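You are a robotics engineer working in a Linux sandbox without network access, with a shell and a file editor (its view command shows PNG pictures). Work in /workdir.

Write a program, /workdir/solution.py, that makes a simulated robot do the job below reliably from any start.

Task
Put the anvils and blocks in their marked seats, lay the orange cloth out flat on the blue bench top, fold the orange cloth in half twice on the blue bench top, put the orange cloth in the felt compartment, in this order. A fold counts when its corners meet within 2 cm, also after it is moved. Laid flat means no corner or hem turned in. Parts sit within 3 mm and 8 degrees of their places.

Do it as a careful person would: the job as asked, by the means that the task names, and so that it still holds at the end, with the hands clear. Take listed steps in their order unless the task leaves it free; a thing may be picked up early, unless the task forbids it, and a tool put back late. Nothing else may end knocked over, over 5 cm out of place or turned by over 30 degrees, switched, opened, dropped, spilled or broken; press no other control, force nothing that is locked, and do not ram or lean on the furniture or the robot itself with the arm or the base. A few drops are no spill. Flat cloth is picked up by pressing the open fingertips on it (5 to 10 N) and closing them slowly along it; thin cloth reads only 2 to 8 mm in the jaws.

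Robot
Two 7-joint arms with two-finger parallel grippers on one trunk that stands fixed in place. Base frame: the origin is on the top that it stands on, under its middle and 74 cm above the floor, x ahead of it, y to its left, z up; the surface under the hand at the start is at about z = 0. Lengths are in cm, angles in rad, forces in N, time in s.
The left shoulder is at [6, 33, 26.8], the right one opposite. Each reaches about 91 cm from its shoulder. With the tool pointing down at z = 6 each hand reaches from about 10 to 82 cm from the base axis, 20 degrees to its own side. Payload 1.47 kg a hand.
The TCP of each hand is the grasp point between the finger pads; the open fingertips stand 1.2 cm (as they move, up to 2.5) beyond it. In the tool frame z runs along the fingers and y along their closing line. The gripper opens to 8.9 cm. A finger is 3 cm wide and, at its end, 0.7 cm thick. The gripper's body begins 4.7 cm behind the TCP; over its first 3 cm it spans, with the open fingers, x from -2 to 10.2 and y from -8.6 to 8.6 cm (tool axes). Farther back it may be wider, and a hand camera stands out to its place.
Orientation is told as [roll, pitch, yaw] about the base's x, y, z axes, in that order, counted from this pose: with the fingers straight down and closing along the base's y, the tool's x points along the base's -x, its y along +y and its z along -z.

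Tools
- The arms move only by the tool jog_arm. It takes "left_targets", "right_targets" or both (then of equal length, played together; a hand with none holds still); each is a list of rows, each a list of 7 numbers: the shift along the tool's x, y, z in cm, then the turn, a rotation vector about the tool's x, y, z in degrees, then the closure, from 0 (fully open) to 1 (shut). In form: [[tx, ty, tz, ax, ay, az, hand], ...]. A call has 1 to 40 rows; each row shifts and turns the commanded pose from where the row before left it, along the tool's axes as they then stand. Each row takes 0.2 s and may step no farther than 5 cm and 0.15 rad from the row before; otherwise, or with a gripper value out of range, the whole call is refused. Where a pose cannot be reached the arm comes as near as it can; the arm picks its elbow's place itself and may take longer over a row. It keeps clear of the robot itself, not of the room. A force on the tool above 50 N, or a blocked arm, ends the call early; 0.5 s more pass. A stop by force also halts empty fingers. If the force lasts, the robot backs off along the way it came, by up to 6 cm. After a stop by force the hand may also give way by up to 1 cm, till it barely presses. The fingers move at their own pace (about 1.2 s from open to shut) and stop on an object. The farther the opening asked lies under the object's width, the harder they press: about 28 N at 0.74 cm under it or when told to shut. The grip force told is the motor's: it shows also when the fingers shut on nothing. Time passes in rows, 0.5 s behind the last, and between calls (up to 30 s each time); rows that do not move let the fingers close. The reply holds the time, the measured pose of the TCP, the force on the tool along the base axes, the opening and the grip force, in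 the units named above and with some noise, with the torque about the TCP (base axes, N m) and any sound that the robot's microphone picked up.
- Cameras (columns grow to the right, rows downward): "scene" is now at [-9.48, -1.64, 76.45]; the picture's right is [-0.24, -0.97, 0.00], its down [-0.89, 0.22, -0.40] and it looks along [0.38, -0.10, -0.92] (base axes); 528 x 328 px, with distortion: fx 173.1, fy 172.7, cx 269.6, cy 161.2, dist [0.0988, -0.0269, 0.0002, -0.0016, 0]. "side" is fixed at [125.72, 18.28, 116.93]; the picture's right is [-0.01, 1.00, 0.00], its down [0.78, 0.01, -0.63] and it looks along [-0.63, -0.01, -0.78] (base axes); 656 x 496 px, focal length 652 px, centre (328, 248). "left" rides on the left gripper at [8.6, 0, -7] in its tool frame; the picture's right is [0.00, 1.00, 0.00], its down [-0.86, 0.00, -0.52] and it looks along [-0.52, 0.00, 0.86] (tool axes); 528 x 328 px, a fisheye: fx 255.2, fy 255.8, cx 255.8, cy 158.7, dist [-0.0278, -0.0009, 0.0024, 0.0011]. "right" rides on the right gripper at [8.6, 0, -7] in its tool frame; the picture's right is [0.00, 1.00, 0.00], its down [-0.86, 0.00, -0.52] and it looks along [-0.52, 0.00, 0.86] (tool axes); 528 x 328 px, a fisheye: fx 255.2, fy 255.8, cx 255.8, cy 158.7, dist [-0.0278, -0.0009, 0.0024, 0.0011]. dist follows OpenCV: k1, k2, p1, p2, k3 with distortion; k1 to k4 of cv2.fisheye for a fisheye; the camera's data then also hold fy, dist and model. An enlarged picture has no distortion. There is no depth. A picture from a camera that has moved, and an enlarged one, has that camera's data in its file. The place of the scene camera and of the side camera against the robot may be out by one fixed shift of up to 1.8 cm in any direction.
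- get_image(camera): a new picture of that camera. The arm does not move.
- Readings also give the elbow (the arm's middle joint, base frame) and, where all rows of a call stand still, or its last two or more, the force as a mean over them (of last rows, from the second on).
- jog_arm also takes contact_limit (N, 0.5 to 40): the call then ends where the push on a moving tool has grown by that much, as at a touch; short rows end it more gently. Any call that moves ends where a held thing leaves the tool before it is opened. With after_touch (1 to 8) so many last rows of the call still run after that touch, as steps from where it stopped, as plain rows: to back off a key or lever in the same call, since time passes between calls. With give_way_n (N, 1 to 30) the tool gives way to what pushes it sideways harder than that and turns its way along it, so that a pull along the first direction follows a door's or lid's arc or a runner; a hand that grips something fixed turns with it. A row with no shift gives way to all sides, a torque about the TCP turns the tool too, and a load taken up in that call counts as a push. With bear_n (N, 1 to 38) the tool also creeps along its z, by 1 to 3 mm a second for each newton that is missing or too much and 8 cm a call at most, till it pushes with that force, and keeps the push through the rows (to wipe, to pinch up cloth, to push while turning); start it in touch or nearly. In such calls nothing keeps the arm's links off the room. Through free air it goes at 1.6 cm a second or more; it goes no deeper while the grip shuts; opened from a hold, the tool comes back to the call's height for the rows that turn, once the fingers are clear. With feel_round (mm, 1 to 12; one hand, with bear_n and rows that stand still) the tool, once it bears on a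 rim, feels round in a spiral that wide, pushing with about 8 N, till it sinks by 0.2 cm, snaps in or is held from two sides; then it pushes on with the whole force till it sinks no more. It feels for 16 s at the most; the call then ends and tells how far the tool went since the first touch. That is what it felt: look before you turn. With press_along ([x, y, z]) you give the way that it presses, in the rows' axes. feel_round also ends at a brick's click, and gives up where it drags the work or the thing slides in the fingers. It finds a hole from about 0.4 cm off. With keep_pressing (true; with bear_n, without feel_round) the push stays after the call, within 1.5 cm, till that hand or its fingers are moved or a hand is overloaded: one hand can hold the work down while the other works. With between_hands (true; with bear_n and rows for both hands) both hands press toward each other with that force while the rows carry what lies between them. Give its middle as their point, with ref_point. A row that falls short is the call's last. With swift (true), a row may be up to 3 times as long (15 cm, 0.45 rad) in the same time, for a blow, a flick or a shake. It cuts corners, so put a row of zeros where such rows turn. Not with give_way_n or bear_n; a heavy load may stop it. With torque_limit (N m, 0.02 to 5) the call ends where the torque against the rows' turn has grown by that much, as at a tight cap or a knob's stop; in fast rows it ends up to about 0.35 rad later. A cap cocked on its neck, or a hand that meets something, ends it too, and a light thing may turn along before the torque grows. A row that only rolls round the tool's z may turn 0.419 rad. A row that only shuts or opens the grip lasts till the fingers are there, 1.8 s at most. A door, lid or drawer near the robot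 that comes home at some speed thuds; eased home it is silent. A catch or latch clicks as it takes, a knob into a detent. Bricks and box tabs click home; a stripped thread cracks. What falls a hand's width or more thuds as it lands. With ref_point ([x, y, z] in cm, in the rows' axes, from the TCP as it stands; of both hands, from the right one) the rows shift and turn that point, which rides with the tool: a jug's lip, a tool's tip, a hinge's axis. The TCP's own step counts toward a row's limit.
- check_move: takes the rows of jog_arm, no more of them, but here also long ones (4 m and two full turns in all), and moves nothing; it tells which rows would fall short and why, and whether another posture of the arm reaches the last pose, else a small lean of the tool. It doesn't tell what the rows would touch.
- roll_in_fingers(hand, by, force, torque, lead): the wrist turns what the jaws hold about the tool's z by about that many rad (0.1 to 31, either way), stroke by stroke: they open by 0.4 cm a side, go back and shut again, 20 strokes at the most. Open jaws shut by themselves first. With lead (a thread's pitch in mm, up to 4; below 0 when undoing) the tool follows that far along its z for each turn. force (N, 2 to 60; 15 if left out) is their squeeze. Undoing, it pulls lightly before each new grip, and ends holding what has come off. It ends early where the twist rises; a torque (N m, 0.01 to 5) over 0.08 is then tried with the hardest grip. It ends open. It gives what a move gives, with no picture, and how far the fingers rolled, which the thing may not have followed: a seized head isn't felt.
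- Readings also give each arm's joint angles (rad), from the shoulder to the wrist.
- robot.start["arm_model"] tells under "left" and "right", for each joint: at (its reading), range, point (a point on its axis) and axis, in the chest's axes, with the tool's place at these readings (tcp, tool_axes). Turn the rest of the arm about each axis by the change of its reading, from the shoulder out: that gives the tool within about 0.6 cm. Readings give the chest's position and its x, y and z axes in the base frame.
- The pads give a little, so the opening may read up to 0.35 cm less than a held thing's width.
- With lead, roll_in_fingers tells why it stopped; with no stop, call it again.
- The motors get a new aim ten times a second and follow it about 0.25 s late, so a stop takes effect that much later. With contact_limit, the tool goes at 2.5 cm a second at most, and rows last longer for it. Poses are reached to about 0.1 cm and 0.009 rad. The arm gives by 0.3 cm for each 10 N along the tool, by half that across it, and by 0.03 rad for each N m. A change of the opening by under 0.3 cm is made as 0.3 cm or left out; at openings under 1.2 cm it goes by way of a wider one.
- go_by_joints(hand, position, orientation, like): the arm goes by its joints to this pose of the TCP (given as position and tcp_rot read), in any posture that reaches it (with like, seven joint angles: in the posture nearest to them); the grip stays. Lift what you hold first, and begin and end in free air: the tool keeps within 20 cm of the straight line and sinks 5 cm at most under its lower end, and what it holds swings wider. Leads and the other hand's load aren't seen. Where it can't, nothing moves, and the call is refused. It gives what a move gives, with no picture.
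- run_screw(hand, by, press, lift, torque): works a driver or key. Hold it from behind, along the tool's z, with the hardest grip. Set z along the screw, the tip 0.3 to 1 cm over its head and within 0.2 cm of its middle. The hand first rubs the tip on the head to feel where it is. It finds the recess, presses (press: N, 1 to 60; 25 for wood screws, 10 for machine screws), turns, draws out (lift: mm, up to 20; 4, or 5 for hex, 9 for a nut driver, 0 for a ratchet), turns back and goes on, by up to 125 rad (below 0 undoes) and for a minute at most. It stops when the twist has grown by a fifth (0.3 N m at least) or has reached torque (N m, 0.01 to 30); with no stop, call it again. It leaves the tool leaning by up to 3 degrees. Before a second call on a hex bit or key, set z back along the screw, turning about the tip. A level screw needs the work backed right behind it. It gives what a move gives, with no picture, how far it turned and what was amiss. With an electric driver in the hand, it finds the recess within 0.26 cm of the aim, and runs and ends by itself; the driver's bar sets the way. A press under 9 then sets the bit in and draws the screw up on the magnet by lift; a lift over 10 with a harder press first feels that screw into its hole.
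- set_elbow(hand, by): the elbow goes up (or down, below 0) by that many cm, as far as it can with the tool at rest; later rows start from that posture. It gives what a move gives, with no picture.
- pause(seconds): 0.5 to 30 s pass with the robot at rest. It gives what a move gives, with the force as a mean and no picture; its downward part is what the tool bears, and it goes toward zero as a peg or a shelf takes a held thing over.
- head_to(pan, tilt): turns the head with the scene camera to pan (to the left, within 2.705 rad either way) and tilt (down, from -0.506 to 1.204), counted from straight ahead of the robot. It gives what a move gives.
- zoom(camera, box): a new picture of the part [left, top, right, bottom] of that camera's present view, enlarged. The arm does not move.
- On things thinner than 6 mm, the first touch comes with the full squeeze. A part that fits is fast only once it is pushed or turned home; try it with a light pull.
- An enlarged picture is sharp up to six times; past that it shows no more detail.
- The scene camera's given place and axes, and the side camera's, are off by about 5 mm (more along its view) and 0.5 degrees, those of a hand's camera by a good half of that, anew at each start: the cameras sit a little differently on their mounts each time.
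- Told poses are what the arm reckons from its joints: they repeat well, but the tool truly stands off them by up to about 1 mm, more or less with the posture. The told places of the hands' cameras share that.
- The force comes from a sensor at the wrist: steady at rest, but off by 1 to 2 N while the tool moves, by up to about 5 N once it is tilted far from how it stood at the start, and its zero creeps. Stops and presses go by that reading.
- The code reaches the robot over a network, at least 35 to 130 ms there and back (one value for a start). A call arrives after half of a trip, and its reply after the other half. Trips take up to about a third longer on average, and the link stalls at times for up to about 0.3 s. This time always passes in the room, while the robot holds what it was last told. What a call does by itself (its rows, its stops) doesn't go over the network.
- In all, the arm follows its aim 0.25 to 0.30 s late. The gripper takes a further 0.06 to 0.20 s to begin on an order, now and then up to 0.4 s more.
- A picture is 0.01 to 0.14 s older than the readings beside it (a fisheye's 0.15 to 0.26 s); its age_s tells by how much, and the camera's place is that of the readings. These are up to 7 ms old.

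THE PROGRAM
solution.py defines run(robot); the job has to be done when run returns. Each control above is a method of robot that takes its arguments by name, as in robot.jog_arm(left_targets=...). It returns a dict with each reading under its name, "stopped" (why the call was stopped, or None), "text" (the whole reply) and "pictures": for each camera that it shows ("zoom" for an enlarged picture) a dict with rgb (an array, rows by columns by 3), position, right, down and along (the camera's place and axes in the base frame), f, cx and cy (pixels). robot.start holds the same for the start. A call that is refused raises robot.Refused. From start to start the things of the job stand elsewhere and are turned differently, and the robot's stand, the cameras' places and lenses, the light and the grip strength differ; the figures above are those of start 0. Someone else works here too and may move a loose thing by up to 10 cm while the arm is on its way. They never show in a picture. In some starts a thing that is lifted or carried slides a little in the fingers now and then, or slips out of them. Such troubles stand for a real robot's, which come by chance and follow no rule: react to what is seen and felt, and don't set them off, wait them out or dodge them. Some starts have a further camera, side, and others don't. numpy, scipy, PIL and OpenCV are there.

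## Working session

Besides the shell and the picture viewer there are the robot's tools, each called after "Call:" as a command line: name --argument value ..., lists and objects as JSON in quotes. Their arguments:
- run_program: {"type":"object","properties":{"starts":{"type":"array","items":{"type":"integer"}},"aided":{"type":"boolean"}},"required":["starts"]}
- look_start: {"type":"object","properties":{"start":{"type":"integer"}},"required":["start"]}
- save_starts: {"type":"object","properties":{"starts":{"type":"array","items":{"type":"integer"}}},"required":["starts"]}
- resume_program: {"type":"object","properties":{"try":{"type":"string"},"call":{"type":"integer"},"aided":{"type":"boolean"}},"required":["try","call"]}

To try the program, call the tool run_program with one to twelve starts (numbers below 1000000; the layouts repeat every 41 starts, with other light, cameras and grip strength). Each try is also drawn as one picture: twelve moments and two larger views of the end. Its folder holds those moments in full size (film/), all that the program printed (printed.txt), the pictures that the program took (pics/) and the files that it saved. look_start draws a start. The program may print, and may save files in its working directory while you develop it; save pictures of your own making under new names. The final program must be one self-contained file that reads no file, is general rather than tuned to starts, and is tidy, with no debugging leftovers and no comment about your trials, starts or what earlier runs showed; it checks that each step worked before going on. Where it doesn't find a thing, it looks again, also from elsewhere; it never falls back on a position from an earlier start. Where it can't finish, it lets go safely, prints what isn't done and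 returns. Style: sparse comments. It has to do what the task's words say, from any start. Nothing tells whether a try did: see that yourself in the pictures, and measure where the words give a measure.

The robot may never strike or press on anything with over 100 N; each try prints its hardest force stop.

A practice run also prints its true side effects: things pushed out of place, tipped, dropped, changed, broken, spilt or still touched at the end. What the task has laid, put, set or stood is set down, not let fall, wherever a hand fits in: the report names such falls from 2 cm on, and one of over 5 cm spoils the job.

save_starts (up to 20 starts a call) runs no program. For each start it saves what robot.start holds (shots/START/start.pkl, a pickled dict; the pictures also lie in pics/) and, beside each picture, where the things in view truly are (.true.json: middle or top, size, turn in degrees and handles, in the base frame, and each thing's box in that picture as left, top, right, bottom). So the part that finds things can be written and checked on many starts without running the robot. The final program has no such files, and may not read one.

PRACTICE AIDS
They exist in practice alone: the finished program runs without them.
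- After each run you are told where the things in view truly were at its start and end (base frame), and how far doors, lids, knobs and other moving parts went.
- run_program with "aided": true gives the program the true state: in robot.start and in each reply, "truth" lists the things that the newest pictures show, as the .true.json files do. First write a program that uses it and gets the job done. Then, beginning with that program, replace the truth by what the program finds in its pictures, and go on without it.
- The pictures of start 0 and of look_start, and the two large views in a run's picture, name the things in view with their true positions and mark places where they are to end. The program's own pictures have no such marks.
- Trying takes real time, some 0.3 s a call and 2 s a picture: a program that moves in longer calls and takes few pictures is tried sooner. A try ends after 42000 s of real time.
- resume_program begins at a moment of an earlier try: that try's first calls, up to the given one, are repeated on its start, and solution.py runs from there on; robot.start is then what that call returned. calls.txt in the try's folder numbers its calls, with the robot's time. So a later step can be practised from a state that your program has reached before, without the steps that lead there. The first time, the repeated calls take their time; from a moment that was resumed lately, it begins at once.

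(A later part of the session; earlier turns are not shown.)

```bash
cd /workdir; cat src/survey.py; cat src/main.py; cat ed.py; cat final.py
```

```text
class Plan:
    """A square grid over the bench, as seen from above."""

    def __init__(self, middle, half, cell):
        self.corner, self.cell = np.asarray(middle[:2], float) - half, cell
        xy = self.corner + pixel_grid([int(2 * half / cell) + 1] * 2) * cell
        self.points = np.dstack([xy, np.zeros(xy.shape[:2])])

    def cells(self, points):
        return (np.asarray(points)[..., :2] - self.corner) / self.cell

    def places(self, cells):
        return np.insert(self.corner + np.asarray(cells, float) * self.cell, 2, 0, -1)

    def paint(self, view, image, z=0.0):
        """The image laid on the level z, and which cells it covers."""
        points = self.points + UP * z
        seen = in_sight(view, points)
        return sample(image.astype(np.float32), view.project(points)) * seen, seen


def clearance(mask, cell):
    """How far each cell lies inside the mask; negative outside it."""
    return np.float32(ndimage.distance_transform_edt(mask) - ndimage.distance_transform_edt(~mask)) * cell


def is_orange(rgb):
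    hue, saturation, value = colours(rgb)
    return ((hue < 42) | (hue > 345)) & (saturation > 0.3) & (value > 0.06)


class Bench:
    """The blue top as far as the views show it, with the case and the cloth on it but without the robot's feet."""

    def __init__(self, views, case):
        self.plan = plan = Plan(case.p, 85, 0.5)
        top, seen = 0, 0
        for view in views:
            hue, saturation, _ = colours(view.rgb)
            blue = (hue > 185) & (hue < 245) & (saturation > 0.11)
            painted, covered = plan.paint(view, blue | (is_orange(view.rgb) & (saturation > 0.45)))
            weight = (view.f[0] / norm(plan.points - view.pose.p)) ** 2
            top, seen = top + painted * weight, seen + covered * weight
        board = BOARD.placed(case).distance(plan.points) < 2.5
        pieces = ndimage.label(ndimage.binary_opening((top > 0.5 * seen) | board, iterations=2))[0]
        top = pieces == np.bincount(pieces[board]).argmax()
        self.map = clearance(clearance(top, plan.cell) > -4, plan.cell) - 4

    def depth(self, points):
        return sample(self.map, self.plan.cells(points))


def part_evidence(view, case, bench):
    """The pixels that are grey, black or yellow, unlike the bench, the wood and the felt."""
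    hue, _, value = colours(view.rgb)
    red, green, blue = np.moveaxis(blur(view.rgb, 0.8) + 6, -1, 0)
    warmth = (red - blue) / (red + blue)
    pixels = pixel_grid(view.size)
    on_top = case.inv()(view.on_level(pixels, CASE_TOP))
    label = (np.abs(on_top[..., 1] - LABELS[0, 1]) < 0.65) & (np.abs(on_top[..., 0]) < 10.2)
    ground = view.on_level(pixels, 0)
    on_bench = bench.depth(ground) > 0.5
    if on_bench.mean() < 0.02:
        return np.zeros(view.rgb.shape, np.float32)
    cool, light = min(np.percentile(warmth[on_bench], 20), -0.12), np.median(value[on_bench])
    plain = green < 1.08 * np.maximum(red, blue)
    dark = plain & (value < 0.55 * light) & (np.abs(warmth) < 0.13)
    grey = plain & ~dark & (warmth > 0.4 * cool) & (warmth < 0.09)
    gold = np.minimum(red, green) - blue
    wood = (BOARD.placed(case).distance(ground) < 0.1) & (hue > 25) & (hue < 65)
    yellow = (hue > 34) & (hue < 70) & (gold > (1.4 * np.percentile(gold[wood], 80) if wood.sum() > 3000 else 60))
    fair = ~label & ~hidden([*view.fingers, *ROBOT_FEET], view.pose.p, ground[::2, ::2], 0.2).repeat(2, 0).repeat(2, 1)
    return np.dstack([grey * np.where(on_bench, 1, 0.3), dark, yellow]).astype(np.float32) * fair[..., None]


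def edge_responses(view, middle, scale, half):
    """A patch round middle at scale pixels per cm: its axes, and how strongly edges of 8 directions show in it."""
    sight = unit(middle - view.pose.p)
    right = unit(np.cross(view.pose.R[:, 1], sight))
    axes = np.array([right, np.cross(sight, right)])
    places = middle + (pixel_grid([2 * half + 1] * 2) - half) @ axes / scale
    shrink = view.f[0] / norm(middle - view.pose.p) / scale
    tone = sample(np.sqrt(blur(view.rgb, max(0.6, 0.5 * shrink)) + 8), view.project(places))
    gx, gy = (cv2.Scharr(tone, -1, *d) / 32 for d in ((1, 0), (0, 1)))
    xx, yy, xy = (gx * gx).sum(-1), (gy * gy).sum(-1), (gx * gy).sum(-1)
    strength, angle = np.sqrt(xx + yy), 0.5 * np.arctan2(2 * xy, xx - yy)
    across = np.dstack([np.cos(angle), np.sin(angle)]) * 1.5
    beside = [sample(strength, pixel_grid(strength.shape) + s * across) for s in (1, -1)]
    crest = np.clip((strength - 0.5 * (beside[0] + beside[1])) / 0.25, 0, 1) * (strength > np.maximum(*beside))
    maps = np.array([blur(cv2.dilate(np.float32(crest * np.cos(angle - k * np.pi / 8) ** 10), np.ones((2, 2))), 0.8)
                     for k in range(8)])
    return axes, (maps - 0.7 * blur(maps.mean(0), 3)) * in_sight(view, places)


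def search_poses(views, shape, rotations, middle, span, screens, keep):
    """The best poses, among these rotations and shifts of up to span from middle."""
    scale = 8.0
    reach = int(span * 1.8 * scale)
    half = reach + int(3.4 * scale)
    steps = np.arange(-span, span + 0.01, 0.16)
    shifts = np.stack(np.meshgrid(steps, steps, steps), -1).reshape(-1, 3)
    shifts = shifts[np.min([s.distance(middle + shifts) for s in screens] + [middle[2] + shifts[:, 2]], 0) > -0.5]
    patches = []
    for view in views:
        axes, maps = edge_responses(view, middle, scale, half)
        rays = middle + shifts - view.pose.p
        flat = (rays @ axes.T) * (norm(middle - view.pose.p) ** 2 / (rays @ (middle - view.pose.p)))[:, None]
        column, row = np.clip(np.round(flat * scale).astype(int) + reach, 0, 2 * reach).T
        windows = np.lib.stride_tricks.sliding_window_view(maps, (2 * reach + 1,) * 2, (1, 2))
        patches.append((view.pose.p, axes, windows, row * (2 * reach + 1) + column))
    results = []
    for R in rotations:
        total, count = np.zeros(len(shifts), np.float32), 0
        for eye, axes, windows, index in patches:
            points, tangents = shape.outline((eye - middle) @ R)
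            rays = points @ R.T + middle - eye
            flat = (rays @ axes.T) * (norm(middle - eye) ** 2 / (rays @ (middle - eye)))[:, None]
            column, row = (np.round(flat * scale).astype(int) + half - reach).T
            direction = np.round((heading(axes @ R @ tangents.T) + np.pi / 2) * 8 / np.pi).astype(int) % 8
            total += windows[direction, row, column].sum(0).ravel()[index]
            count += len(points) + 25
        total[middle[2] + shifts[:, 2] + (shape.points @ R[2]).min() < -0.4] = -1
        best = total.argmax()
        results.append((total[best] / count, Pose(middle + shifts[best], R)))
    return [pose for _, pose in sorted(results, key=lambda r: -r[0])[:keep]]


def locate(views, shape, middle, screens):
    """The pose in which a shape lies near middle, whichever way up, and how well the views agree with it."""
    views = [v for v in views if in_sight(v, middle, 10)]
    distinct = []
    for view in sorted(views, key=lambda v: -v.f[0] * in_sight(v, middle + VEE_BODY.points * 1.5).mean() ** 4):
        if all(norm(view.pose.p - other.pose.p) > 3 for other in distinct):
            distinct.append(view)
    if len(distinct) < 2:
        return Pose(middle), 0.0
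    if shape is BLOCK:
        rotations = [tilt @ spin for tilt in tilts(11, 34) for spin in spins(20)]
        rotations += [spin @ turn(axis * np.pi / 2) for axis in np.eye(3)[:2] for spin in spins(20)]
        guesses = search_poses(distinct, shape, rotations, middle, 1.9, screens, 12)
    else:
        guesses = search_poses(distinct, VEE_BODY if shape is VEE_ANVIL else shape, tilts(11.25), middle, 1.9, screens, 10)
    if shape is VEE_ANVIL:
        guesses = [search_poses(distinct, shape, [g.R @ spin for spin in spins(14)], g.p, 0.4, screens, 1)[0] for g in guesses]
        guesses += search_poses(distinct, shape, [t @ spin for t in tilts(11, 12) for spin in spins(14)], middle, 1.9, screens, 4)
    fits = [fit_pose(distinct, shape, guess, screens, (0.3, 0.2, 0.2, 0.12)) for guess in guesses]
    return fit_pose(distinct, shape, max(fits, key=lambda fit: fit[1])[0], screens)


def silhouette(view, shape, pose):
    mask = np.zeros(view.rgb.shape[:2], np.uint8)
    corners = cv2.convexHull(np.clip(view.project(pose(shape.points * 1.1)), -3e3, 3e3).astype(np.int32))
    return cv2.fillConvexPoly(mask, corners, 1) > 0


def right_way_round(views, pose):
    """Of the four poses in which a block has the same outline, the one that puts its lettering where it is seen."""
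    def lettering(option):
        points = option(np.dstack([*np.meshgrid(np.linspace(-1.15, 1.15, 47), np.linspace(-1.8, -1.1, 15)), np.full((15, 47), 0.9)]))
        patches = [np.log(sample(v.rgb, v.project(points)).mean(-1) + 10) for v in views
                   if in_sight(v, points).all() and unit(v.pose.p - option.p) @ option.R[:, 2] > 0.3]
        return np.mean([np.abs(blur(p, 1) - blur(p, 6)).mean() for p in patches] or 0.028)

    return max((Pose(pose.p, pose.R * signs) for signs in ([1, 1, 1], [-1, -1, 1], [1, -1, -1], [-1, 1, -1])), key=lettering)


def find_parts(views, case, bench, wanted, known):
    """Poses of the wanted parts: the strongest patch of part-like pixels is explained first, and so on."""
    screens = CASE.placed(case)
    evidence = [part_evidence(view, case, bench) for view in views]
    plan = Plan(case([0, -10, 0]), 36, 0.4)
    on_bench = bench.depth(plan.points) > -0.5
    levels = (1.6, 2.4, 3.2, 4.0, 4.8)
    sights = [[(v.project(plan.points + UP * z), in_sight(v, plan.points + UP * z)) for v in views] for z in levels]
    found = dict(known)
    for _ in range(len(wanted) + 5):
        missing = [name for name in wanted if name not in found]
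        if not missing:
            break
        for view, image in zip(views, evidence):
            for name, pose in found.items():
                image[silhouette(view, SHAPES[name], pose)] = 0
        votes = np.array([blur(sum(sample(image, pixels) * seen[..., None] for image, (pixels, seen) in zip(evidence, row))
                               / np.maximum(sum(seen for _, seen in row), 0.6 * len(views))[..., None], 1.8) for row in sights])
        peak = np.unravel_index((votes.sum(-1) * on_bench).argmax(), votes.shape[:3])
        grey, dark, yellow = votes[peak]
        if grey + dark + yellow < 0.12:
            break
        middle = at_height(plan.points[peak[1:]], np.clip(levels[peak[0]] - 0.5, 2.2, 3.4))
        on_bench &= norm(plan.points - at_height(middle, 0)) > 1.8
        likeness = {"brass block": 2 * yellow - 0.1, "vee anvil": 2 * dark + 0.2 * grey - yellow,
                    "steel block": grey - yellow, "flat anvil": grey + 0.3 * dark - yellow}
        others = screens + [s for name, pose in found.items() for s in SHAPES[name].placed(pose)]
        fits = {}
        for name in sorted(missing, key=lambda n: -likeness[n]):
            if likeness[name] > 0 and not any(fit[1] > SURE for fit in fits.values()):
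                fits[name] = locate(views, SHAPES[name], middle, others)
        debug("candidate", case.inv()(middle), votes[peak], {n[:3]: round(float(f[1]), 2) for n, f in fits.items()})
        name = max(fits, key=lambda n: fits[n][1], default=None)
        if name and fits[name][1] > LIKELY:
            found[name] = right_way_round(views, fits[name][0]) if SHAPES[name] is BLOCK else fits[name][0]
    return found


class Site:
    """The case and the bench round it, as the hand cameras have measured them."""

    def __init__(self, rig):
        self.rig = rig
        self.case = self.spot_case()
        self.views = self.measure("left", self.views_of_case)
        self.bench = Bench(self.views, self.case)

    def spot_case(self):
        rig, spots = self.rig, [np.array([32.0, y, 0]) for y in (0, 25, -15)]
        for pan in (None, -0.7, 0.0, 0.7):
            if pan is not None:
                rig.note(rig.robot.head_to(pan=pan, tilt=1.1))
            felt = find_felt(rig.picture("scene"))
            if felt is not None:
                spots.insert(0, felt)
                break
        rig.park("right")
        for spot in spots:
            for swing in (1.0, 2.2):
                rig.travel("left", camera_pose(spot, 40, heading(spot - rig.shoulder["left"]) + swing, 0.35))
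                case = rough_case(rig.close_up("left", spot, 24))
                if case:
                    return case
        raise Trouble("the anvil case was not found")

    def refit(self, hand, views):
        """Take the camera's calibration and the case's place from the views, if they show enough of the case."""
        for guess in (self.case, rough_case(views[0])):
            mount, case, agreement = calibrate(views, guess or self.case)
            debug("calibrated", hand, mount.p, np.degrees(rotvec(mount.R)), case.p, np.degrees(heading(case.R[:, 0])), agreement)
            if agreement > 0.4:
                gain = white_balance(views, case)
                self.rig.mount[hand], self.rig.gain[hand], self.case = mount, self.rig.gain[hand] * gain, case
                for view in views:
                    view.tint(gain)
                return True
            for view in views:
                view.pose = view.told @ self.rig.mount[hand]
        return False

    def measure(self, hand, take_views):
        for turned in (0.0, 0.25, -0.25):
            views = take_views(turned)
            if self.refit(hand, views):
                return views
        raise Trouble(f"the {hand} camera could not be calibrated")

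    def views_of_case(self, turned=0.0):
        self.rig.park("right")
        views = []
        for yaw in np.radians([-45, 60, 180]) + heading(self.case.R[:, 0]) + turned:
            self.rig.travel("left", camera_pose(self.case([0, -5, 3]), 34, yaw, 0.42), FULL_OPEN)
            views.append(self.rig.close_up("left", self.case([0, -3, 3]), 17))
        return views

    def views_of_parts(self, turned=0.0, middle=None):
        self.rig.park("left")
        middle = self.case([1, -12, 2]) if middle is None else middle
        views = []
        for yaw, slant in np.radians([(-90, 8), (-175, 32), (-270, 32), (-335, 28)]):
            yaw += heading(self.case.R[:, 0]) + turned
            self.rig.travel("right", camera_pose(middle - 3 * self.case.R[:, 1] + 4 * level(yaw), 38, yaw, slant), FULL_OPEN)
            views += [self.rig.close_up("right", middle, 25), self.rig.close_up("right", middle - 4 * self.case.R[:, 1], 15)]
        return views


CLOTH_STEPS = ["laying the cloth out flat", "folding it twice", "putting it in the felt compartment"]


def stand_clear(rig):
    """Set down whatever is still held, open the hands and park them."""
    for hand in HANDS:
        try:
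            if rig.state[hand + "_finger_force"] > 5:
                tool = rig.pose(hand)
                rig.move({hand: Pose(at_height(tool.p, min(tool.p[2], 4)), tool.R)}, step=0.5, contact_limit=5)
                rig.grip(hand, rig.width(hand) + 1.5, rows=4, rest=2)
            rig.park(hand)
        except (Trouble, rig.robot.Refused) as trouble:
            print(trouble)


def run(robot):
    rig, folding, undone = Rig(robot), None, ["seating the anvils and blocks"] + CLOTH_STEPS
    debug("begin", rig)
    try:
        site = Site(rig)
        Seating(site).run()
        undone = CLOTH_STEPS
        folding = Folding(site)
        folding.run()
        print("The parts are seated and the folded cloth is in the felt compartment.")
    except Exception as trouble:
        debug("CRASH", traceback.format_exc()[-900:])
        print(f"Stopped: {trouble}. Not done: {', '.join(undone[folding.steps_done if folding else 0:])}.")
    stand_clear(rig)
    debug("ACT", "DONE", fold_error(15))
def edit(f,*pairs):
    s=open(f).read()
    for old,new in pairs:
        if isinstance(old,tuple):
            a=s.index(old[0]); old=s[a:s.index(old[1],a)] if old[1] else s[a:]
        assert s.count(old)==1,(old,s.count(old))
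        s=s.replace(old,new)
    open(f,'w').write(s)
"""final.py [lite] : solution.py without debug statements (lite: keeps those that do not call the robot, and the dev hooks)"""
import ast, sys, subprocess
lite = sys.argv[1:] == ['lite']
src = ''.join(open(f'src/{n}.py').read() for n in 'base shapes vision survey parts cloth spread fold main'.split())
drop = set()
lines = src.split('\n')
for node in ast.walk(ast.parse(src)):
    if isinstance(node, ast.Expr) and isinstance(node.value, ast.Call) and getattr(node.value.func, 'id', '') == 'debug':
        text = ast.get_source_segment(src, node)
        if not lite or 'close_up(' in text or text.startswith('debug("peek"'):
            drop |= set(range(node.lineno - 1, node.end_lineno))
src = '\n'.join(l for i, l in enumerate(lines) if i not in drop)
if lite:
    src += open('src/devhooks.py').read() + open('src/run_lite.py').read()
else:
    src = src.replace('except self.robot.Refused as refusal:\n            return False', 'except self.robot.Refused:\n            return False')
    assert 'debug' not in src
open('solution.py', 'w').write(src)
print(len(src.split('\n')), 'lines, longest', max(map(len, src.split('\n'))))
subprocess.call('python -m pyflakes solution.py 2>&1 | head; python -m py_compile solution.py', shell=True)
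```

```bash
cd /workdir; cat src/cloth.py
```

```text
CLOTH_SIDE, LAYER = 31.2, 0.11
GAPE, FINGER_IN, ON_HEM = 4.1, 1.7, 1.1
PATIENCE = 3000


def cloth_mask(view, site):
    """The cloth's pixels; against the wood of the case only its full colour tells it apart."""
    tones, pixels = colours(view.rgb), pixel_grid(view.size)[::2, ::2]
    ground = view.on_level(pixels, 0)
    felt = np.all([np.abs(site.case.inv()(view.on_level(pixels, z)) - FELT)[..., :2] < FELT_HALF - 0.3 for z in (FELT[2], CASE_TOP)], (0, 3))
    wood, near = (mask.repeat(2, 0).repeat(2, 1) for mask in
                  (hidden(CASE.placed(site.case), view.pose.p, ground, 0.8) & ~felt, site.bench.depth(ground) > -60))
    plain = is_orange(view.rgb) & near & ~wood
    hue, saturation, value = np.median(tones[:, plain], 1) if plain.sum() > 3000 else (27, 0.72, 0.9)
    full = (np.abs(tones[0] - hue) < 5) & (tones[1] > 0.86 * saturation) & (tones[2] > 0.6 * value) & near
    return ndimage.binary_opening(plain | ndimage.binary_opening(full, np.ones((7, 7))), iterations=2)


class Outline:
    """The cloth's outline on the bench, anticlockwise in even steps; its marks are where it bends."""

    STEP = 0.25

    def __init__(self, view, pixels, z):
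        points = view.on_level(pixels, z) * [1, 1, 0]
        if cv2.contourArea(np.float32(points[:, :2]), True) < 0:
            points = points[::-1]
        points = ndimage.gaussian_filter1d(points, 1.5, 0, mode="wrap")
        way = np.cumsum(norm(points - np.roll(points, 1, 0)))
        steps = np.arange(0, way[-1], self.STEP)
        self.points = np.array([np.interp(steps, way, c, period=way[-1]) for c in points.T]).T
        self.view, self.z = view, z
        self.share, self.middle = area(self.points) / CLOTH_SIDE ** 2, (self.points.min(0) + self.points.max(0)) / 2
        ahead, behind = np.roll(self.points, -8, 0) - self.points, self.points - np.roll(self.points, 8, 0)
        bend = wrap(heading(ahead.T) - heading(behind.T))
        self.marks = np.flatnonzero((bend == ndimage.maximum_filter1d(bend, 21, mode="wrap")) & (bend > 0.3))
        self.corners = max(combinations(self.marks, 4), key=lambda four: area(self.at(four)), default=(0, 1, 2, 3))
        self.sides = list(zip(self.corners, np.roll(self.corners, -1)))

    def at(self, marks):
        return self.points[np.asarray(marks) % len(self.points)]

    def depth(self, point):
        return cv2.pointPolygonTest(np.float32(self.points[:, :2]), (float(point[0]), float(point[1])), True)

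    def edges(self, mark, near=3, far=20):
        """The directions in which the outline leaves a mark, ahead and behind."""
        return unit(self.at([mark + far, mark - far]) - self.at([mark + near, mark - near]))

    def angle(self, mark, near=3, far=20):
        ahead, behind = self.edges(mark, near, far)
        return (heading(behind) - heading(ahead)) % (2 * np.pi)

    def shading(self, mark):
        """How unevenly the cloth is lit just inside a mark."""
        patch = self.at(mark) + (pixel_grid([30, 30]) * 0.1 + 0.6) @ self.edges(mark, 1, 14) + UP * self.z
        tone = np.log(blur(sample(self.view.rgb, self.view.project(patch)).mean(-1), 1.5) + 5)
        return np.hypot(*np.gradient(tone, 0.1)).mean()

    def neatness(self, mark):
        """The log odds that a mark is one of the cloth's own corners, lying flat."""
        bluntness = max(self.angle(mark, 0, 5) - 1.85, 0)
        return 1.8 - 3.8 * bluntness - 2 * abs(self.angle(mark, 2, 12) - np.pi / 2) - 4 * self.shading(mark)

    def length(self, first, last):
        return norm(self.at(last) - self.at(first))

    def facing(self, first, last):
        return unit(np.cross(self.at(last) - self.at(first), UP))

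    def stretch(self, first, last):
        return self.at(first + np.arange((last - first) % len(self.points) + 1))

    def waviness(self, first, last):
        return np.abs((self.stretch(first, last) - self.at(first)) @ self.facing(first, last)).max()

    def is_rectangle(self, long, short, tolerance):
        lengths = sorted(self.length(*side) for side in self.sides)
        return (np.abs(np.subtract(lengths, [short, short, long, long])).max() < tolerance
                and max(self.waviness(*side) for side in self.sides) < tolerance)

    def faulty_corners(self, bluntest):
        """Those corners of the best fitting square that the cloth does not fill, each with its diagonal and what is cut off."""
        yaw = np.angle(sum(np.exp(4j * heading(self.facing(*side))) for side in self.sides)) / 4
        ways, points, faults = np.array([level(yaw + k * np.pi / 2) for k in range(4)]), self.points - self.middle, []
        for pair in zip(ways, np.roll(ways, 1, 0)):
            corner, diagonal = np.percentile(points @ np.transpose(pair), 86, 0) @ pair, unit(sum(pair))
            mark = (points @ diagonal).argmax()
            cut = (corner - points[mark]) @ diagonal
            if cut > 1.4 or self.angle(mark, 0, 8) > bluntest:
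                faults.append((self.middle + corner, diagonal, cut))
        return faults

    def is_flat(self, bluntest):
        return self.share > 0.95 and self.is_rectangle(CLOTH_SIDE - 0.4, CLOTH_SIDE - 0.4, 1.4) and not self.faulty_corners(bluntest)


def upright_reach(height):
    return np.sqrt(62.5 ** 2 - height ** 2) + 7.4


def lean_to_reach(shoulder, tips, stretch=0.0):
    """How far, and which way, the fingers must lean outward to get to a place."""
    out = at_height(tips - shoulder, 0)
    return unit(out) * max(norm(out) - upright_reach(tips[2]) - stretch, 0) / 26


def hands_apart(tools, shoulders):
    balls, radii = np.array([[0, 0, -11], [0, 0, -22], [8, 0, -10]]), np.array([5.5, 5.0, 2.9])
    gaps = norm(tools["left"](balls)[:, None] - tools["right"](balls)) - radii - radii[:, None]
    forearms = [norm((np.linspace(tools[h].p, shoulders[h], 30) - tools[OTHER[h]](balls[1]))[:, :2]).min() for h in HANDS]
    return gaps.min() > 0.5 and min(forearms) > 10.5


def glide(waypoints, pace=3.4):
    """Stations along the waypoints, smoothed over the time of one swing of the hanging cloth."""
    way = np.r_[0, np.cumsum(norm(np.diff(waypoints, axis=0) * [1, 1, 1, 28, 3]) + 1e-6)]
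    steps = np.clip(np.arange(-2, way[-1] // pace + 5) * way[-1] / (way[-1] // pace + 1), 0, way[-1])
    return np.array([np.convolve(np.interp(steps, way, c), np.ones(4) / 4, "valid") for c in np.transpose(waypoints)]).T


class Hold:
    """One pinch, or two side by side, that move as one.

    A pinch is given by its mouth, where the inner finger stands, and the way from there to the outer finger.
    A station is the mouths' middle, the heading of that way, and how much each hand is still turned to its own.
    """

    def __init__(self, rig, pinches, cameras, gape, sweep=1):
        self.rig, self.hands, self.gape, self.sweep = rig, list(pinches), gape, sweep
        self.depth, self.pinching = gape + ON_HEM, self.hands
        middle, outward = np.mean(list(pinches.values()), 0)
        half = pinches[self.hands[0]][0] - middle
        line = half if len(pinches) == 2 else np.cross(UP, outward)
        self.side = np.sign(np.cross(outward, line)[2])
        self.span, self.ground = 2 * norm(half), middle[2]
        self.station = np.array([*middle, heading(line) - self.side * np.pi / 2, 1])
        self.yaws = {h: -camera * self.side * np.pi / 2 for h, camera in zip(pinches, cameras)}
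        self.skews = {h: wrap(heading(way) - self.station[3]) for h, (_, way) in pinches.items()}
        self.rise, self.descent, self.idle, self.neat, self.trusts = [], [], {}, False, {}
        self.cant, self.dip = 0.0, 0.0

    def widen(self, by):
        self.gape, self.depth = self.gape + by, self.depth + by
        self.station[:3] -= by * level(self.station[3])

    def at(self, point, z, outward=None):
        spin = 0 if outward is None else wrap(heading(outward) - self.station[3])
        return np.array([*at_height(point, z), self.station[3] + spin, 0])

    def mouth(self, hand, station):
        return station[:3] + level(station[3] + self.side * np.pi / 2) * SIDE[hand] * self.span / 2

    def tools(self, station):
        tools = {}
        for h in self.hands:
            tips, yaw = self.mouth(h, station), station[3] + station[4] * self.skews[h] + self.yaws[h]
            tools[h] = tips_at(tips, tool_axes(yaw, lean_to_reach(self.rig.shoulder[h], tips)))
        return tools

    def jaws(self, hand, width):
        """The tool at the present station with both fingertips down, the outer one lower by dip; for reach it may only lean sideways."""
        facing = self.station[3] + self.station[4] * self.skews[hand]
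        mouth, outward, sideways = self.mouth(hand, self.station), level(facing), level(facing + np.pi / 2)
        need = max((lean_to_reach(self.rig.shoulder[hand], mouth + outward * by, 0.7) for by in (0, self.sweep * self.gape / 2)), key=norm)
        roll = np.clip(need @ need / (need @ sideways + 1e-9), -0.6, 0.6)
        tips = mouth + outward * self.sweep * width / 2 + UP * 1.4 * abs(roll)
        cant = self.cant - min(self.dip / (width + 0.7), 0.2)
        return tips_at(tips, tool_axes(facing + self.yaws[hand], sideways * roll + outward * cant), width)

    def hang(self, top):
        shares = [[0, 0, 0.1, 0, 0], [0.1, 0.1, 0.35, 0.1, 0.3], [0.75, 0.75, 1, 0.9, 1], [1] * 5]
        self.rise = list(self.station + (top - self.station) * shares)
        return self

    def lay(self, end, forward, drop, travel):
        """Plan to hang the cloth up, drop long, and to draw it out over travel to the end."""
        steep = min(drop - 6, travel - 11)
        self.descent = [self.at(end - forward * left, z, forward) for left, z in ((steep + 4, steep + 3), (3, 3), (0, 2.5))]
        return self.hang(self.at(end - forward * travel, drop + 4.5, forward))

    def feasible(self, obstacles):
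        rig, stations = self.rig, glide([self.station, *self.rise, *self.descent], 6)
        path = [{h: self.jaws(h, self.gape) for h in self.hands}] + [self.tools(s) for s in stations]
        for h, tool in path[0].items():
            twists = np.unwrap([rig.wrist_turn(h, tools[h]) for tools in path])
            leans = [norm(tool_lean(tools[h].R)) for tools in path]
            nearest = min(norm((tools[h].p - rig.shoulder[h])[:2]) for tools in path)
            if np.abs(twists).max() > (2.8 if self.span > 16 else 3.45 if self.span else 2.97) or leans[0] > 0.36 or max(leans) > 0.7 or nearest < 25.5:
                debug("no", h, np.abs(twists).max(), leans[0], max(leans), nearest)
                return False
            if gap(obstacles, tool(gripper_points(self.gape)) + UP * 0.8) < 0.5:
                debug("no", h, "gap")
                return False
        return len(self.hands) == 1 or all(hands_apart(tools, rig.shoulder) for tools in path)


class ClothWork:
    """Looking at the cloth, pinching it, carrying it and setting it down."""

    def __init__(self, site):
        self.site, self.rig = site, site.rig
        self.along, self.across = site.case.R[:, 0], site.case.R[:, 1]
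        self.obstacles = CASE.placed(site.case) + ROBOT_FEET
        shoulder = site.case.inv()(self.rig.shoulder["right"])
        self.middle = site.case([max(shoulder[0] + 55.5, 17) + CLOTH_SIDE / 2, shoulder[1] + 7, 0])
        self.last_seen, self.missed = self.place(6, -5), []
        self.brink = self.find_brink(self.look_from_above(self.place(0, -20), 20), -5)
        debug("brink", self.brink, site.case.inv()(self.middle))

    def place(self, along, across):
        return self.middle + along * self.along + across * self.across

    def way(self, degrees):
        return level(heading(self.along) + np.radians(degrees))

    def look_from_above(self, middle, radius):
        rig, height = self.rig, min(1.6 * radius + 6, 45)
        out = at_height(middle + (0.3 * height - 6.5) * self.across - rig.shoulder["left"], 0)
        over = at_height(rig.shoulder["left"] + unit(out) * np.clip(norm(out), 22, upright_reach(height)), height)
        aside = self.site.case([-8 if norm(middle - self.site.case.p) < 16 else 4, -19, 21])
        goals = {"left": Pose(over, tool_axes(heading(-self.across))), "right": Pose(aside, tool_axes(heading(self.way(225))))}
        if not rig.move({h: rig.route(h, goal, 10) for h, goal in goals.items()}, FULL_OPEN, step=4.8, swing=0.14, rest=2):
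            for hand in HANDS[::-1]:
                rig.travel(hand, goals[hand])
        for hand, swivel in zip(HANDS, (1.5, 0.4)):
            if abs(rig.state[hand + "_joint angles"][2]) > swivel:
                rig.repose(hand, goals[hand])
        return rig.close_up("left", at_height(middle, 0), radius)

    def find_brink(self, view, spot):
        """How far across the bench its free edge lies: at the first marked change of colour, going outward."""
        offsets = np.arange(-17, -40, -0.05)
        strip = self.place(spot + np.arange(-7, 12, 0.5)[:, None], offsets[:, None, None])
        pixels = view.project(strip)
        clear = view.inside(pixels) & (sample(blur(cloth_mask(view, self.site), 2), pixels) < 0.01)
        clear &= ~hidden(view.fingers, view.pose.p, strip, 0.4)
        tones = np.log(sample(blur(view.rgb, 1), pixels) + 10)
        steps = np.where(clear[4:] & clear[:-4], norm(tones[4:] - tones[:-4]), 0)
        steps = np.percentile(ndimage.gaussian_filter1d(steps, 3, 0), 60, 1)
        marked = (steps == ndimage.maximum_filter1d(steps, 21)) & (steps > np.clip(0.3 * steps.max(), 0.035, 0.055))
        if not marked.any():
            raise Trouble("the bench's edge was not found")
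        debug("steps", steps[marked].round(3), np.median(steps))
        return offsets[marked.argmax() + 2]

    def look(self, radius=25, z=0.2, wary=False):
        """The cloth's whole outline, looked for first where it was left."""
        spots, partial = [self.last_seen, self.place(12, -8), self.site.case(FELT), self.place(5, 18), self.place(28, 5)], None
        for attempt in range(10):
            if not spots:
                break
            view = self.look_from_above(spots.pop(0), radius)
            snagged = [h for h in HANDS if wary and self.cloth_at_fingers(h) > (0.25 if attempt < 2 else 0.07)]
            if snagged:
                self.shed(snagged[0])
                spots.insert(0, self.last_seen)
                continue
            found = blobs(cloth_mask(view, self.site))
            outline = found and Outline(view, found[0], z)
            if outline and outline.share > 0.04:
                debug("look", dict(keep=1, view=view, outline=outline.points, case=self.site.case, z=z), outline.share * 973.44, np.array([(outline.length(*s), outline.waviness(*s), outline.angle(s[0], 0, 8)) for s in outline.sides]).T.round(1).tolist(), cloth_truth(self))
                self.last_seen, partial = outline.middle, outline
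                if in_sight(view, outline.points + UP * z, 4).mean() > 0.995:
                    return outline
                spots.insert(0, outline.middle)
            radius = 29
        if wary and partial:
            return partial
        raise Trouble("the cloth was not found")

    def misses(self, place, within):
        return sum(norm((place - mouth)[:2]) < within for mouth in self.missed)

    def first_feasible(self, holds):
        for hold in holds:
            if max(self.misses(hold.mouth(h, hold.station), 1.2) for h in hold.hands) < 2 and hold.feasible(self.obstacles):
                return hold

    def touch_down(self, hold, width, routes):
        """Follow the routes down until the fingertips just bear."""
        rig = self.rig
        hold.idle = {h: rig.force(h)[2] for h in routes}
        if not rig.move(routes, width, step=4.8, swing=0.14, rest=2):
            raise Trouble("the fingers did not get down to the bench")
        for _ in range(3):
            light = [h for h in routes if rig.force(h)[2] - hold.idle[h] < 1]
            if light:
                rig.stroke({h: [UP * -0.18] * 3 for h in light}, [width] * 3)
        debug("down", {h: (rig.force(h), np.array(rig.state[h + "_wrist_torque"]) @ rig.pose(h).R) for h in routes}, list(hold.idle.values()))

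    def press_on(self, hold, width, run_up=0.0):
        """Set the fingertips on the cloth; gliding in over a run-up lays a curled edge down outward."""
        slope = (3, 1), (1.6, 1), (0.9, 0.95), (0.6, 0.7), (0.45, 0.35), (0.3, 0.05), (-0.06, 0)
        ways = {h: [hold.jaws(h, width).shifted(UP * z - share * run_up * level(hold.station[3])) for z, share in slope] for h in hold.pinching}
        self.touch_down(hold, width, {h: self.rig.route(h, way[0], 11) + way[1:] for h, way in ways.items()})

    def pat(self, hand, spot, outward, run_up):
        """Press a raised corner flat with the shut fingers."""
        rig = self.rig
        holds = [Hold(rig, {hand: (spot, outward)}, [camera], 0) for camera in (1, -1)]
        hold = self.first_feasible(sorted(holds, key=lambda h: abs(rig.wrist_turn(hand, h.jaws(hand, 0)) - rig.last_joint(hand))))
        if hold:
            debug("ACT", "i", self.site.case.inv()(spot))
            self.press_on(hold, 0, run_up)
            self.knead(hold, [0] * 10, 5, [0] * 7 + [0.6, 2, 5])

    def knead(self, hold, widths, force, lifts=None):
        """Work the jaws under a steady push while each inner fingertip keeps its place, but for the lifts."""
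        rig, rows = self.rig, {}
        for h in hold.pinching:
            start = hold.jaws(h, rig.opening[h]).shifted(UP * 0.05 * (force + hold.idle[h] - rig.force(h)[2]))
            poses = [hold.jaws(h, width).shifted(UP * lift) for width, lift in zip(widths, lifts or [0] * len(widths))]
            rows[h], rig.opening[h] = rig.rows(start, poses, widths), widths[-1]
        rig.jog(rows)

    def pinch(self, hold, thickest=2.0):
        """Press the open fingertips on the cloth and close them along it, so that it rises between them in a ridge.

        A ridge that stands across the jaws is let out and made again, of another size.
        """
        rig, hands, missed = self.rig, hold.pinching, self.missed
        mouths = {h: hold.mouth(h, hold.station) for h in hands}
        self.missed = missed + list(mouths.values())
        for wider in (0.6, -1.0, None):
            self.press_on(hold, hold.gape, 1.3 * hold.neat)
            self.knead(hold, np.r_[np.linspace(hold.gape, 0, int(2 * hold.gape) + 1), 0, 0], 9)
            debug("closed", hold.gape, [(rig.width(h), float(rig.force(h)[2])) for h in hands])
            if max(map(rig.width, hands)) < thickest or not wider:
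                break
            self.unpinch(hold, hold.gape)
            hold.widen(wider)
        rig.stroke(dict.fromkeys(hands, np.outer([0.4, 1.0, 1.7], UP)), [0] * 3)
        hold.station[2] += 1.2
        debug("pinched", [rig.width(h) for h in hands], [round(float(norm(tool_lean(rig.pose(h).R))), 2) for h in hands])
        empty = [mouths[h] for h in hands if rig.width(h) < 1.1 * LAYER]
        self.missed = empty and missed + empty
        if empty:
            self.land(hold, 0)
            self.unpinch(hold, hold.gape)
            raise Trouble("the fingers did not catch the cloth")

    def unpinch(self, hold, width):
        """Open under a push, which draws the pinched ridge flat again."""
        self.knead(hold, np.r_[0, np.linspace(1.2, width, 6), [width] * 5], 8, [0] * 9 + [0.6, 2, 4])

    def holds(self, hand):
        return self.rig.opening[hand] == 0 and self.rig.width(hand) > 0.6 * LAYER

    def follow(self, hold, stations, **options):
        path = [hold.tools(s) for s in stations]
        arrived = self.rig.move({h: [tools[h] for tools in path] for h in hold.hands}, step=4.9, swing=0.145, **options)
        hold.station = stations[-1 if arrived else np.argmin([norm(tools["left"].p - self.rig.pose("left").p) for tools in path])]
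        return arrived

    def carry(self, hold, waypoints, pace=3.4, **options):
        if not self.follow(hold, glide([hold.station, *waypoints], pace), **options) or not all(map(self.holds, hold.hands)):
            debug("lost", hold.station, [self.rig.width(h) for h in hold.hands])
            self.put_down(hold)
            raise Trouble("the cloth did not stay in the fingers")
        debug("peek", self, hold.station[:3], [self.rig.width(h) for h in hold.hands])

    def put_down(self, hold):
        """Lower what is still held onto the free part of the bench."""
        if any(map(self.holds, hold.hands)):
            spot, height = hold.station[:3], hold.station[2]
            if height > 13 or any(gap(self.obstacles, tool(gripper_points(6))) < 1 for tool in hold.tools(hold.at(spot, 1.5)).values()):
                spot = self.place(0, 10)
            self.follow(hold, glide([hold.station, hold.at(spot, min(height, 12)), hold.at(spot, 1.5)]))
        self.last_seen = hold.station[:3]

    def land(self, hold, back=0.6):
        """Set the pinches down a little backward, so that the edge before them lies outward, and harder on the inner fingers."""
        hold.cant = 0.008
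        way = UP * (hold.station[2] - hold.ground) + back * level(hold.station[3])
        hold.station = hold.station - np.r_[way, 0, 0]
        self.touch_down(hold, 0, {h: [hold.jaws(h, 0).shifted(way * s - UP * 0.03) for s in (0.75, 0.45, 0.2, 0)] for h in hold.pinching})

    def cloth_at_fingers(self, hand):
        """How much cloth shows just below a finger of the raised, open hand."""
        view, tool = self.rig.picture(hand), self.rig.pose(hand)
        below = view.project(tool([[0, side * FULL_OPEN / 2, 4] for side in (1, -1)]))
        mask = cloth_mask(view, self.site)
        share = max(mask[norm(pixel_grid(view.size) - pixel) < 22].mean() for pixel in below)
        debug("snag", hand, share)
        return share

    def shed(self, hand):
        """Free an open hand of the cloth that clings to it: draw the cloth out, pin it with the other hand and lift."""
        debug("ACT", "shed")
        rig, other, forward = self.rig, OTHER[hand], SIDE[hand] * self.across
        low = {h: Pose(self.place(-3, 2.5 + 6.2 * SIDE[h]) + 3.8 * UP, tool_axes(heading(-SIDE[h] * self.across))) for h in HANDS}
        rig.park(other)
        rig.move({hand: rig.route(hand, low[hand].shifted(22 * (UP - forward)), 32) + [low[hand]]}, 3, step=3)
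        rig.travel(other, low[other].shifted(UP), 4)
        rig.move({other: low[other].shifted(-2 * UP)}, step=0.5, contact_limit=12)
        debug("peek", self, low[hand].p, rig.force(other))
        rig.move({hand: low[hand].shifted(16 * UP + 6 * forward)}, step=1.5)
        debug("peek", self, low[hand].p, rig.force(other))
        rig.move({other: low[other].shifted(8 * UP)})
        self.last_seen = self.place(-3, 2.5)

    def let_go(self):
        """Open the shut hands and draw them back; one that is pitched over rises as its lower finger comes down."""
        widths, back = np.array([1.5, 3, 4.5, 6, 6, 6, 6, 6]), np.array([0, 0, 0, 0, 0, 0, 1, 3])
        axes = {h: self.rig.pose(h).R for h in HANDS if self.rig.opening[h] == 0}
        if axes:
            self.rig.stroke({h: np.outer(widths * (0.02 + abs(R[2, 1]) / 2), UP) - np.outer(back, R[:, 2]) for h, R in axes.items()}, list(widths))
```

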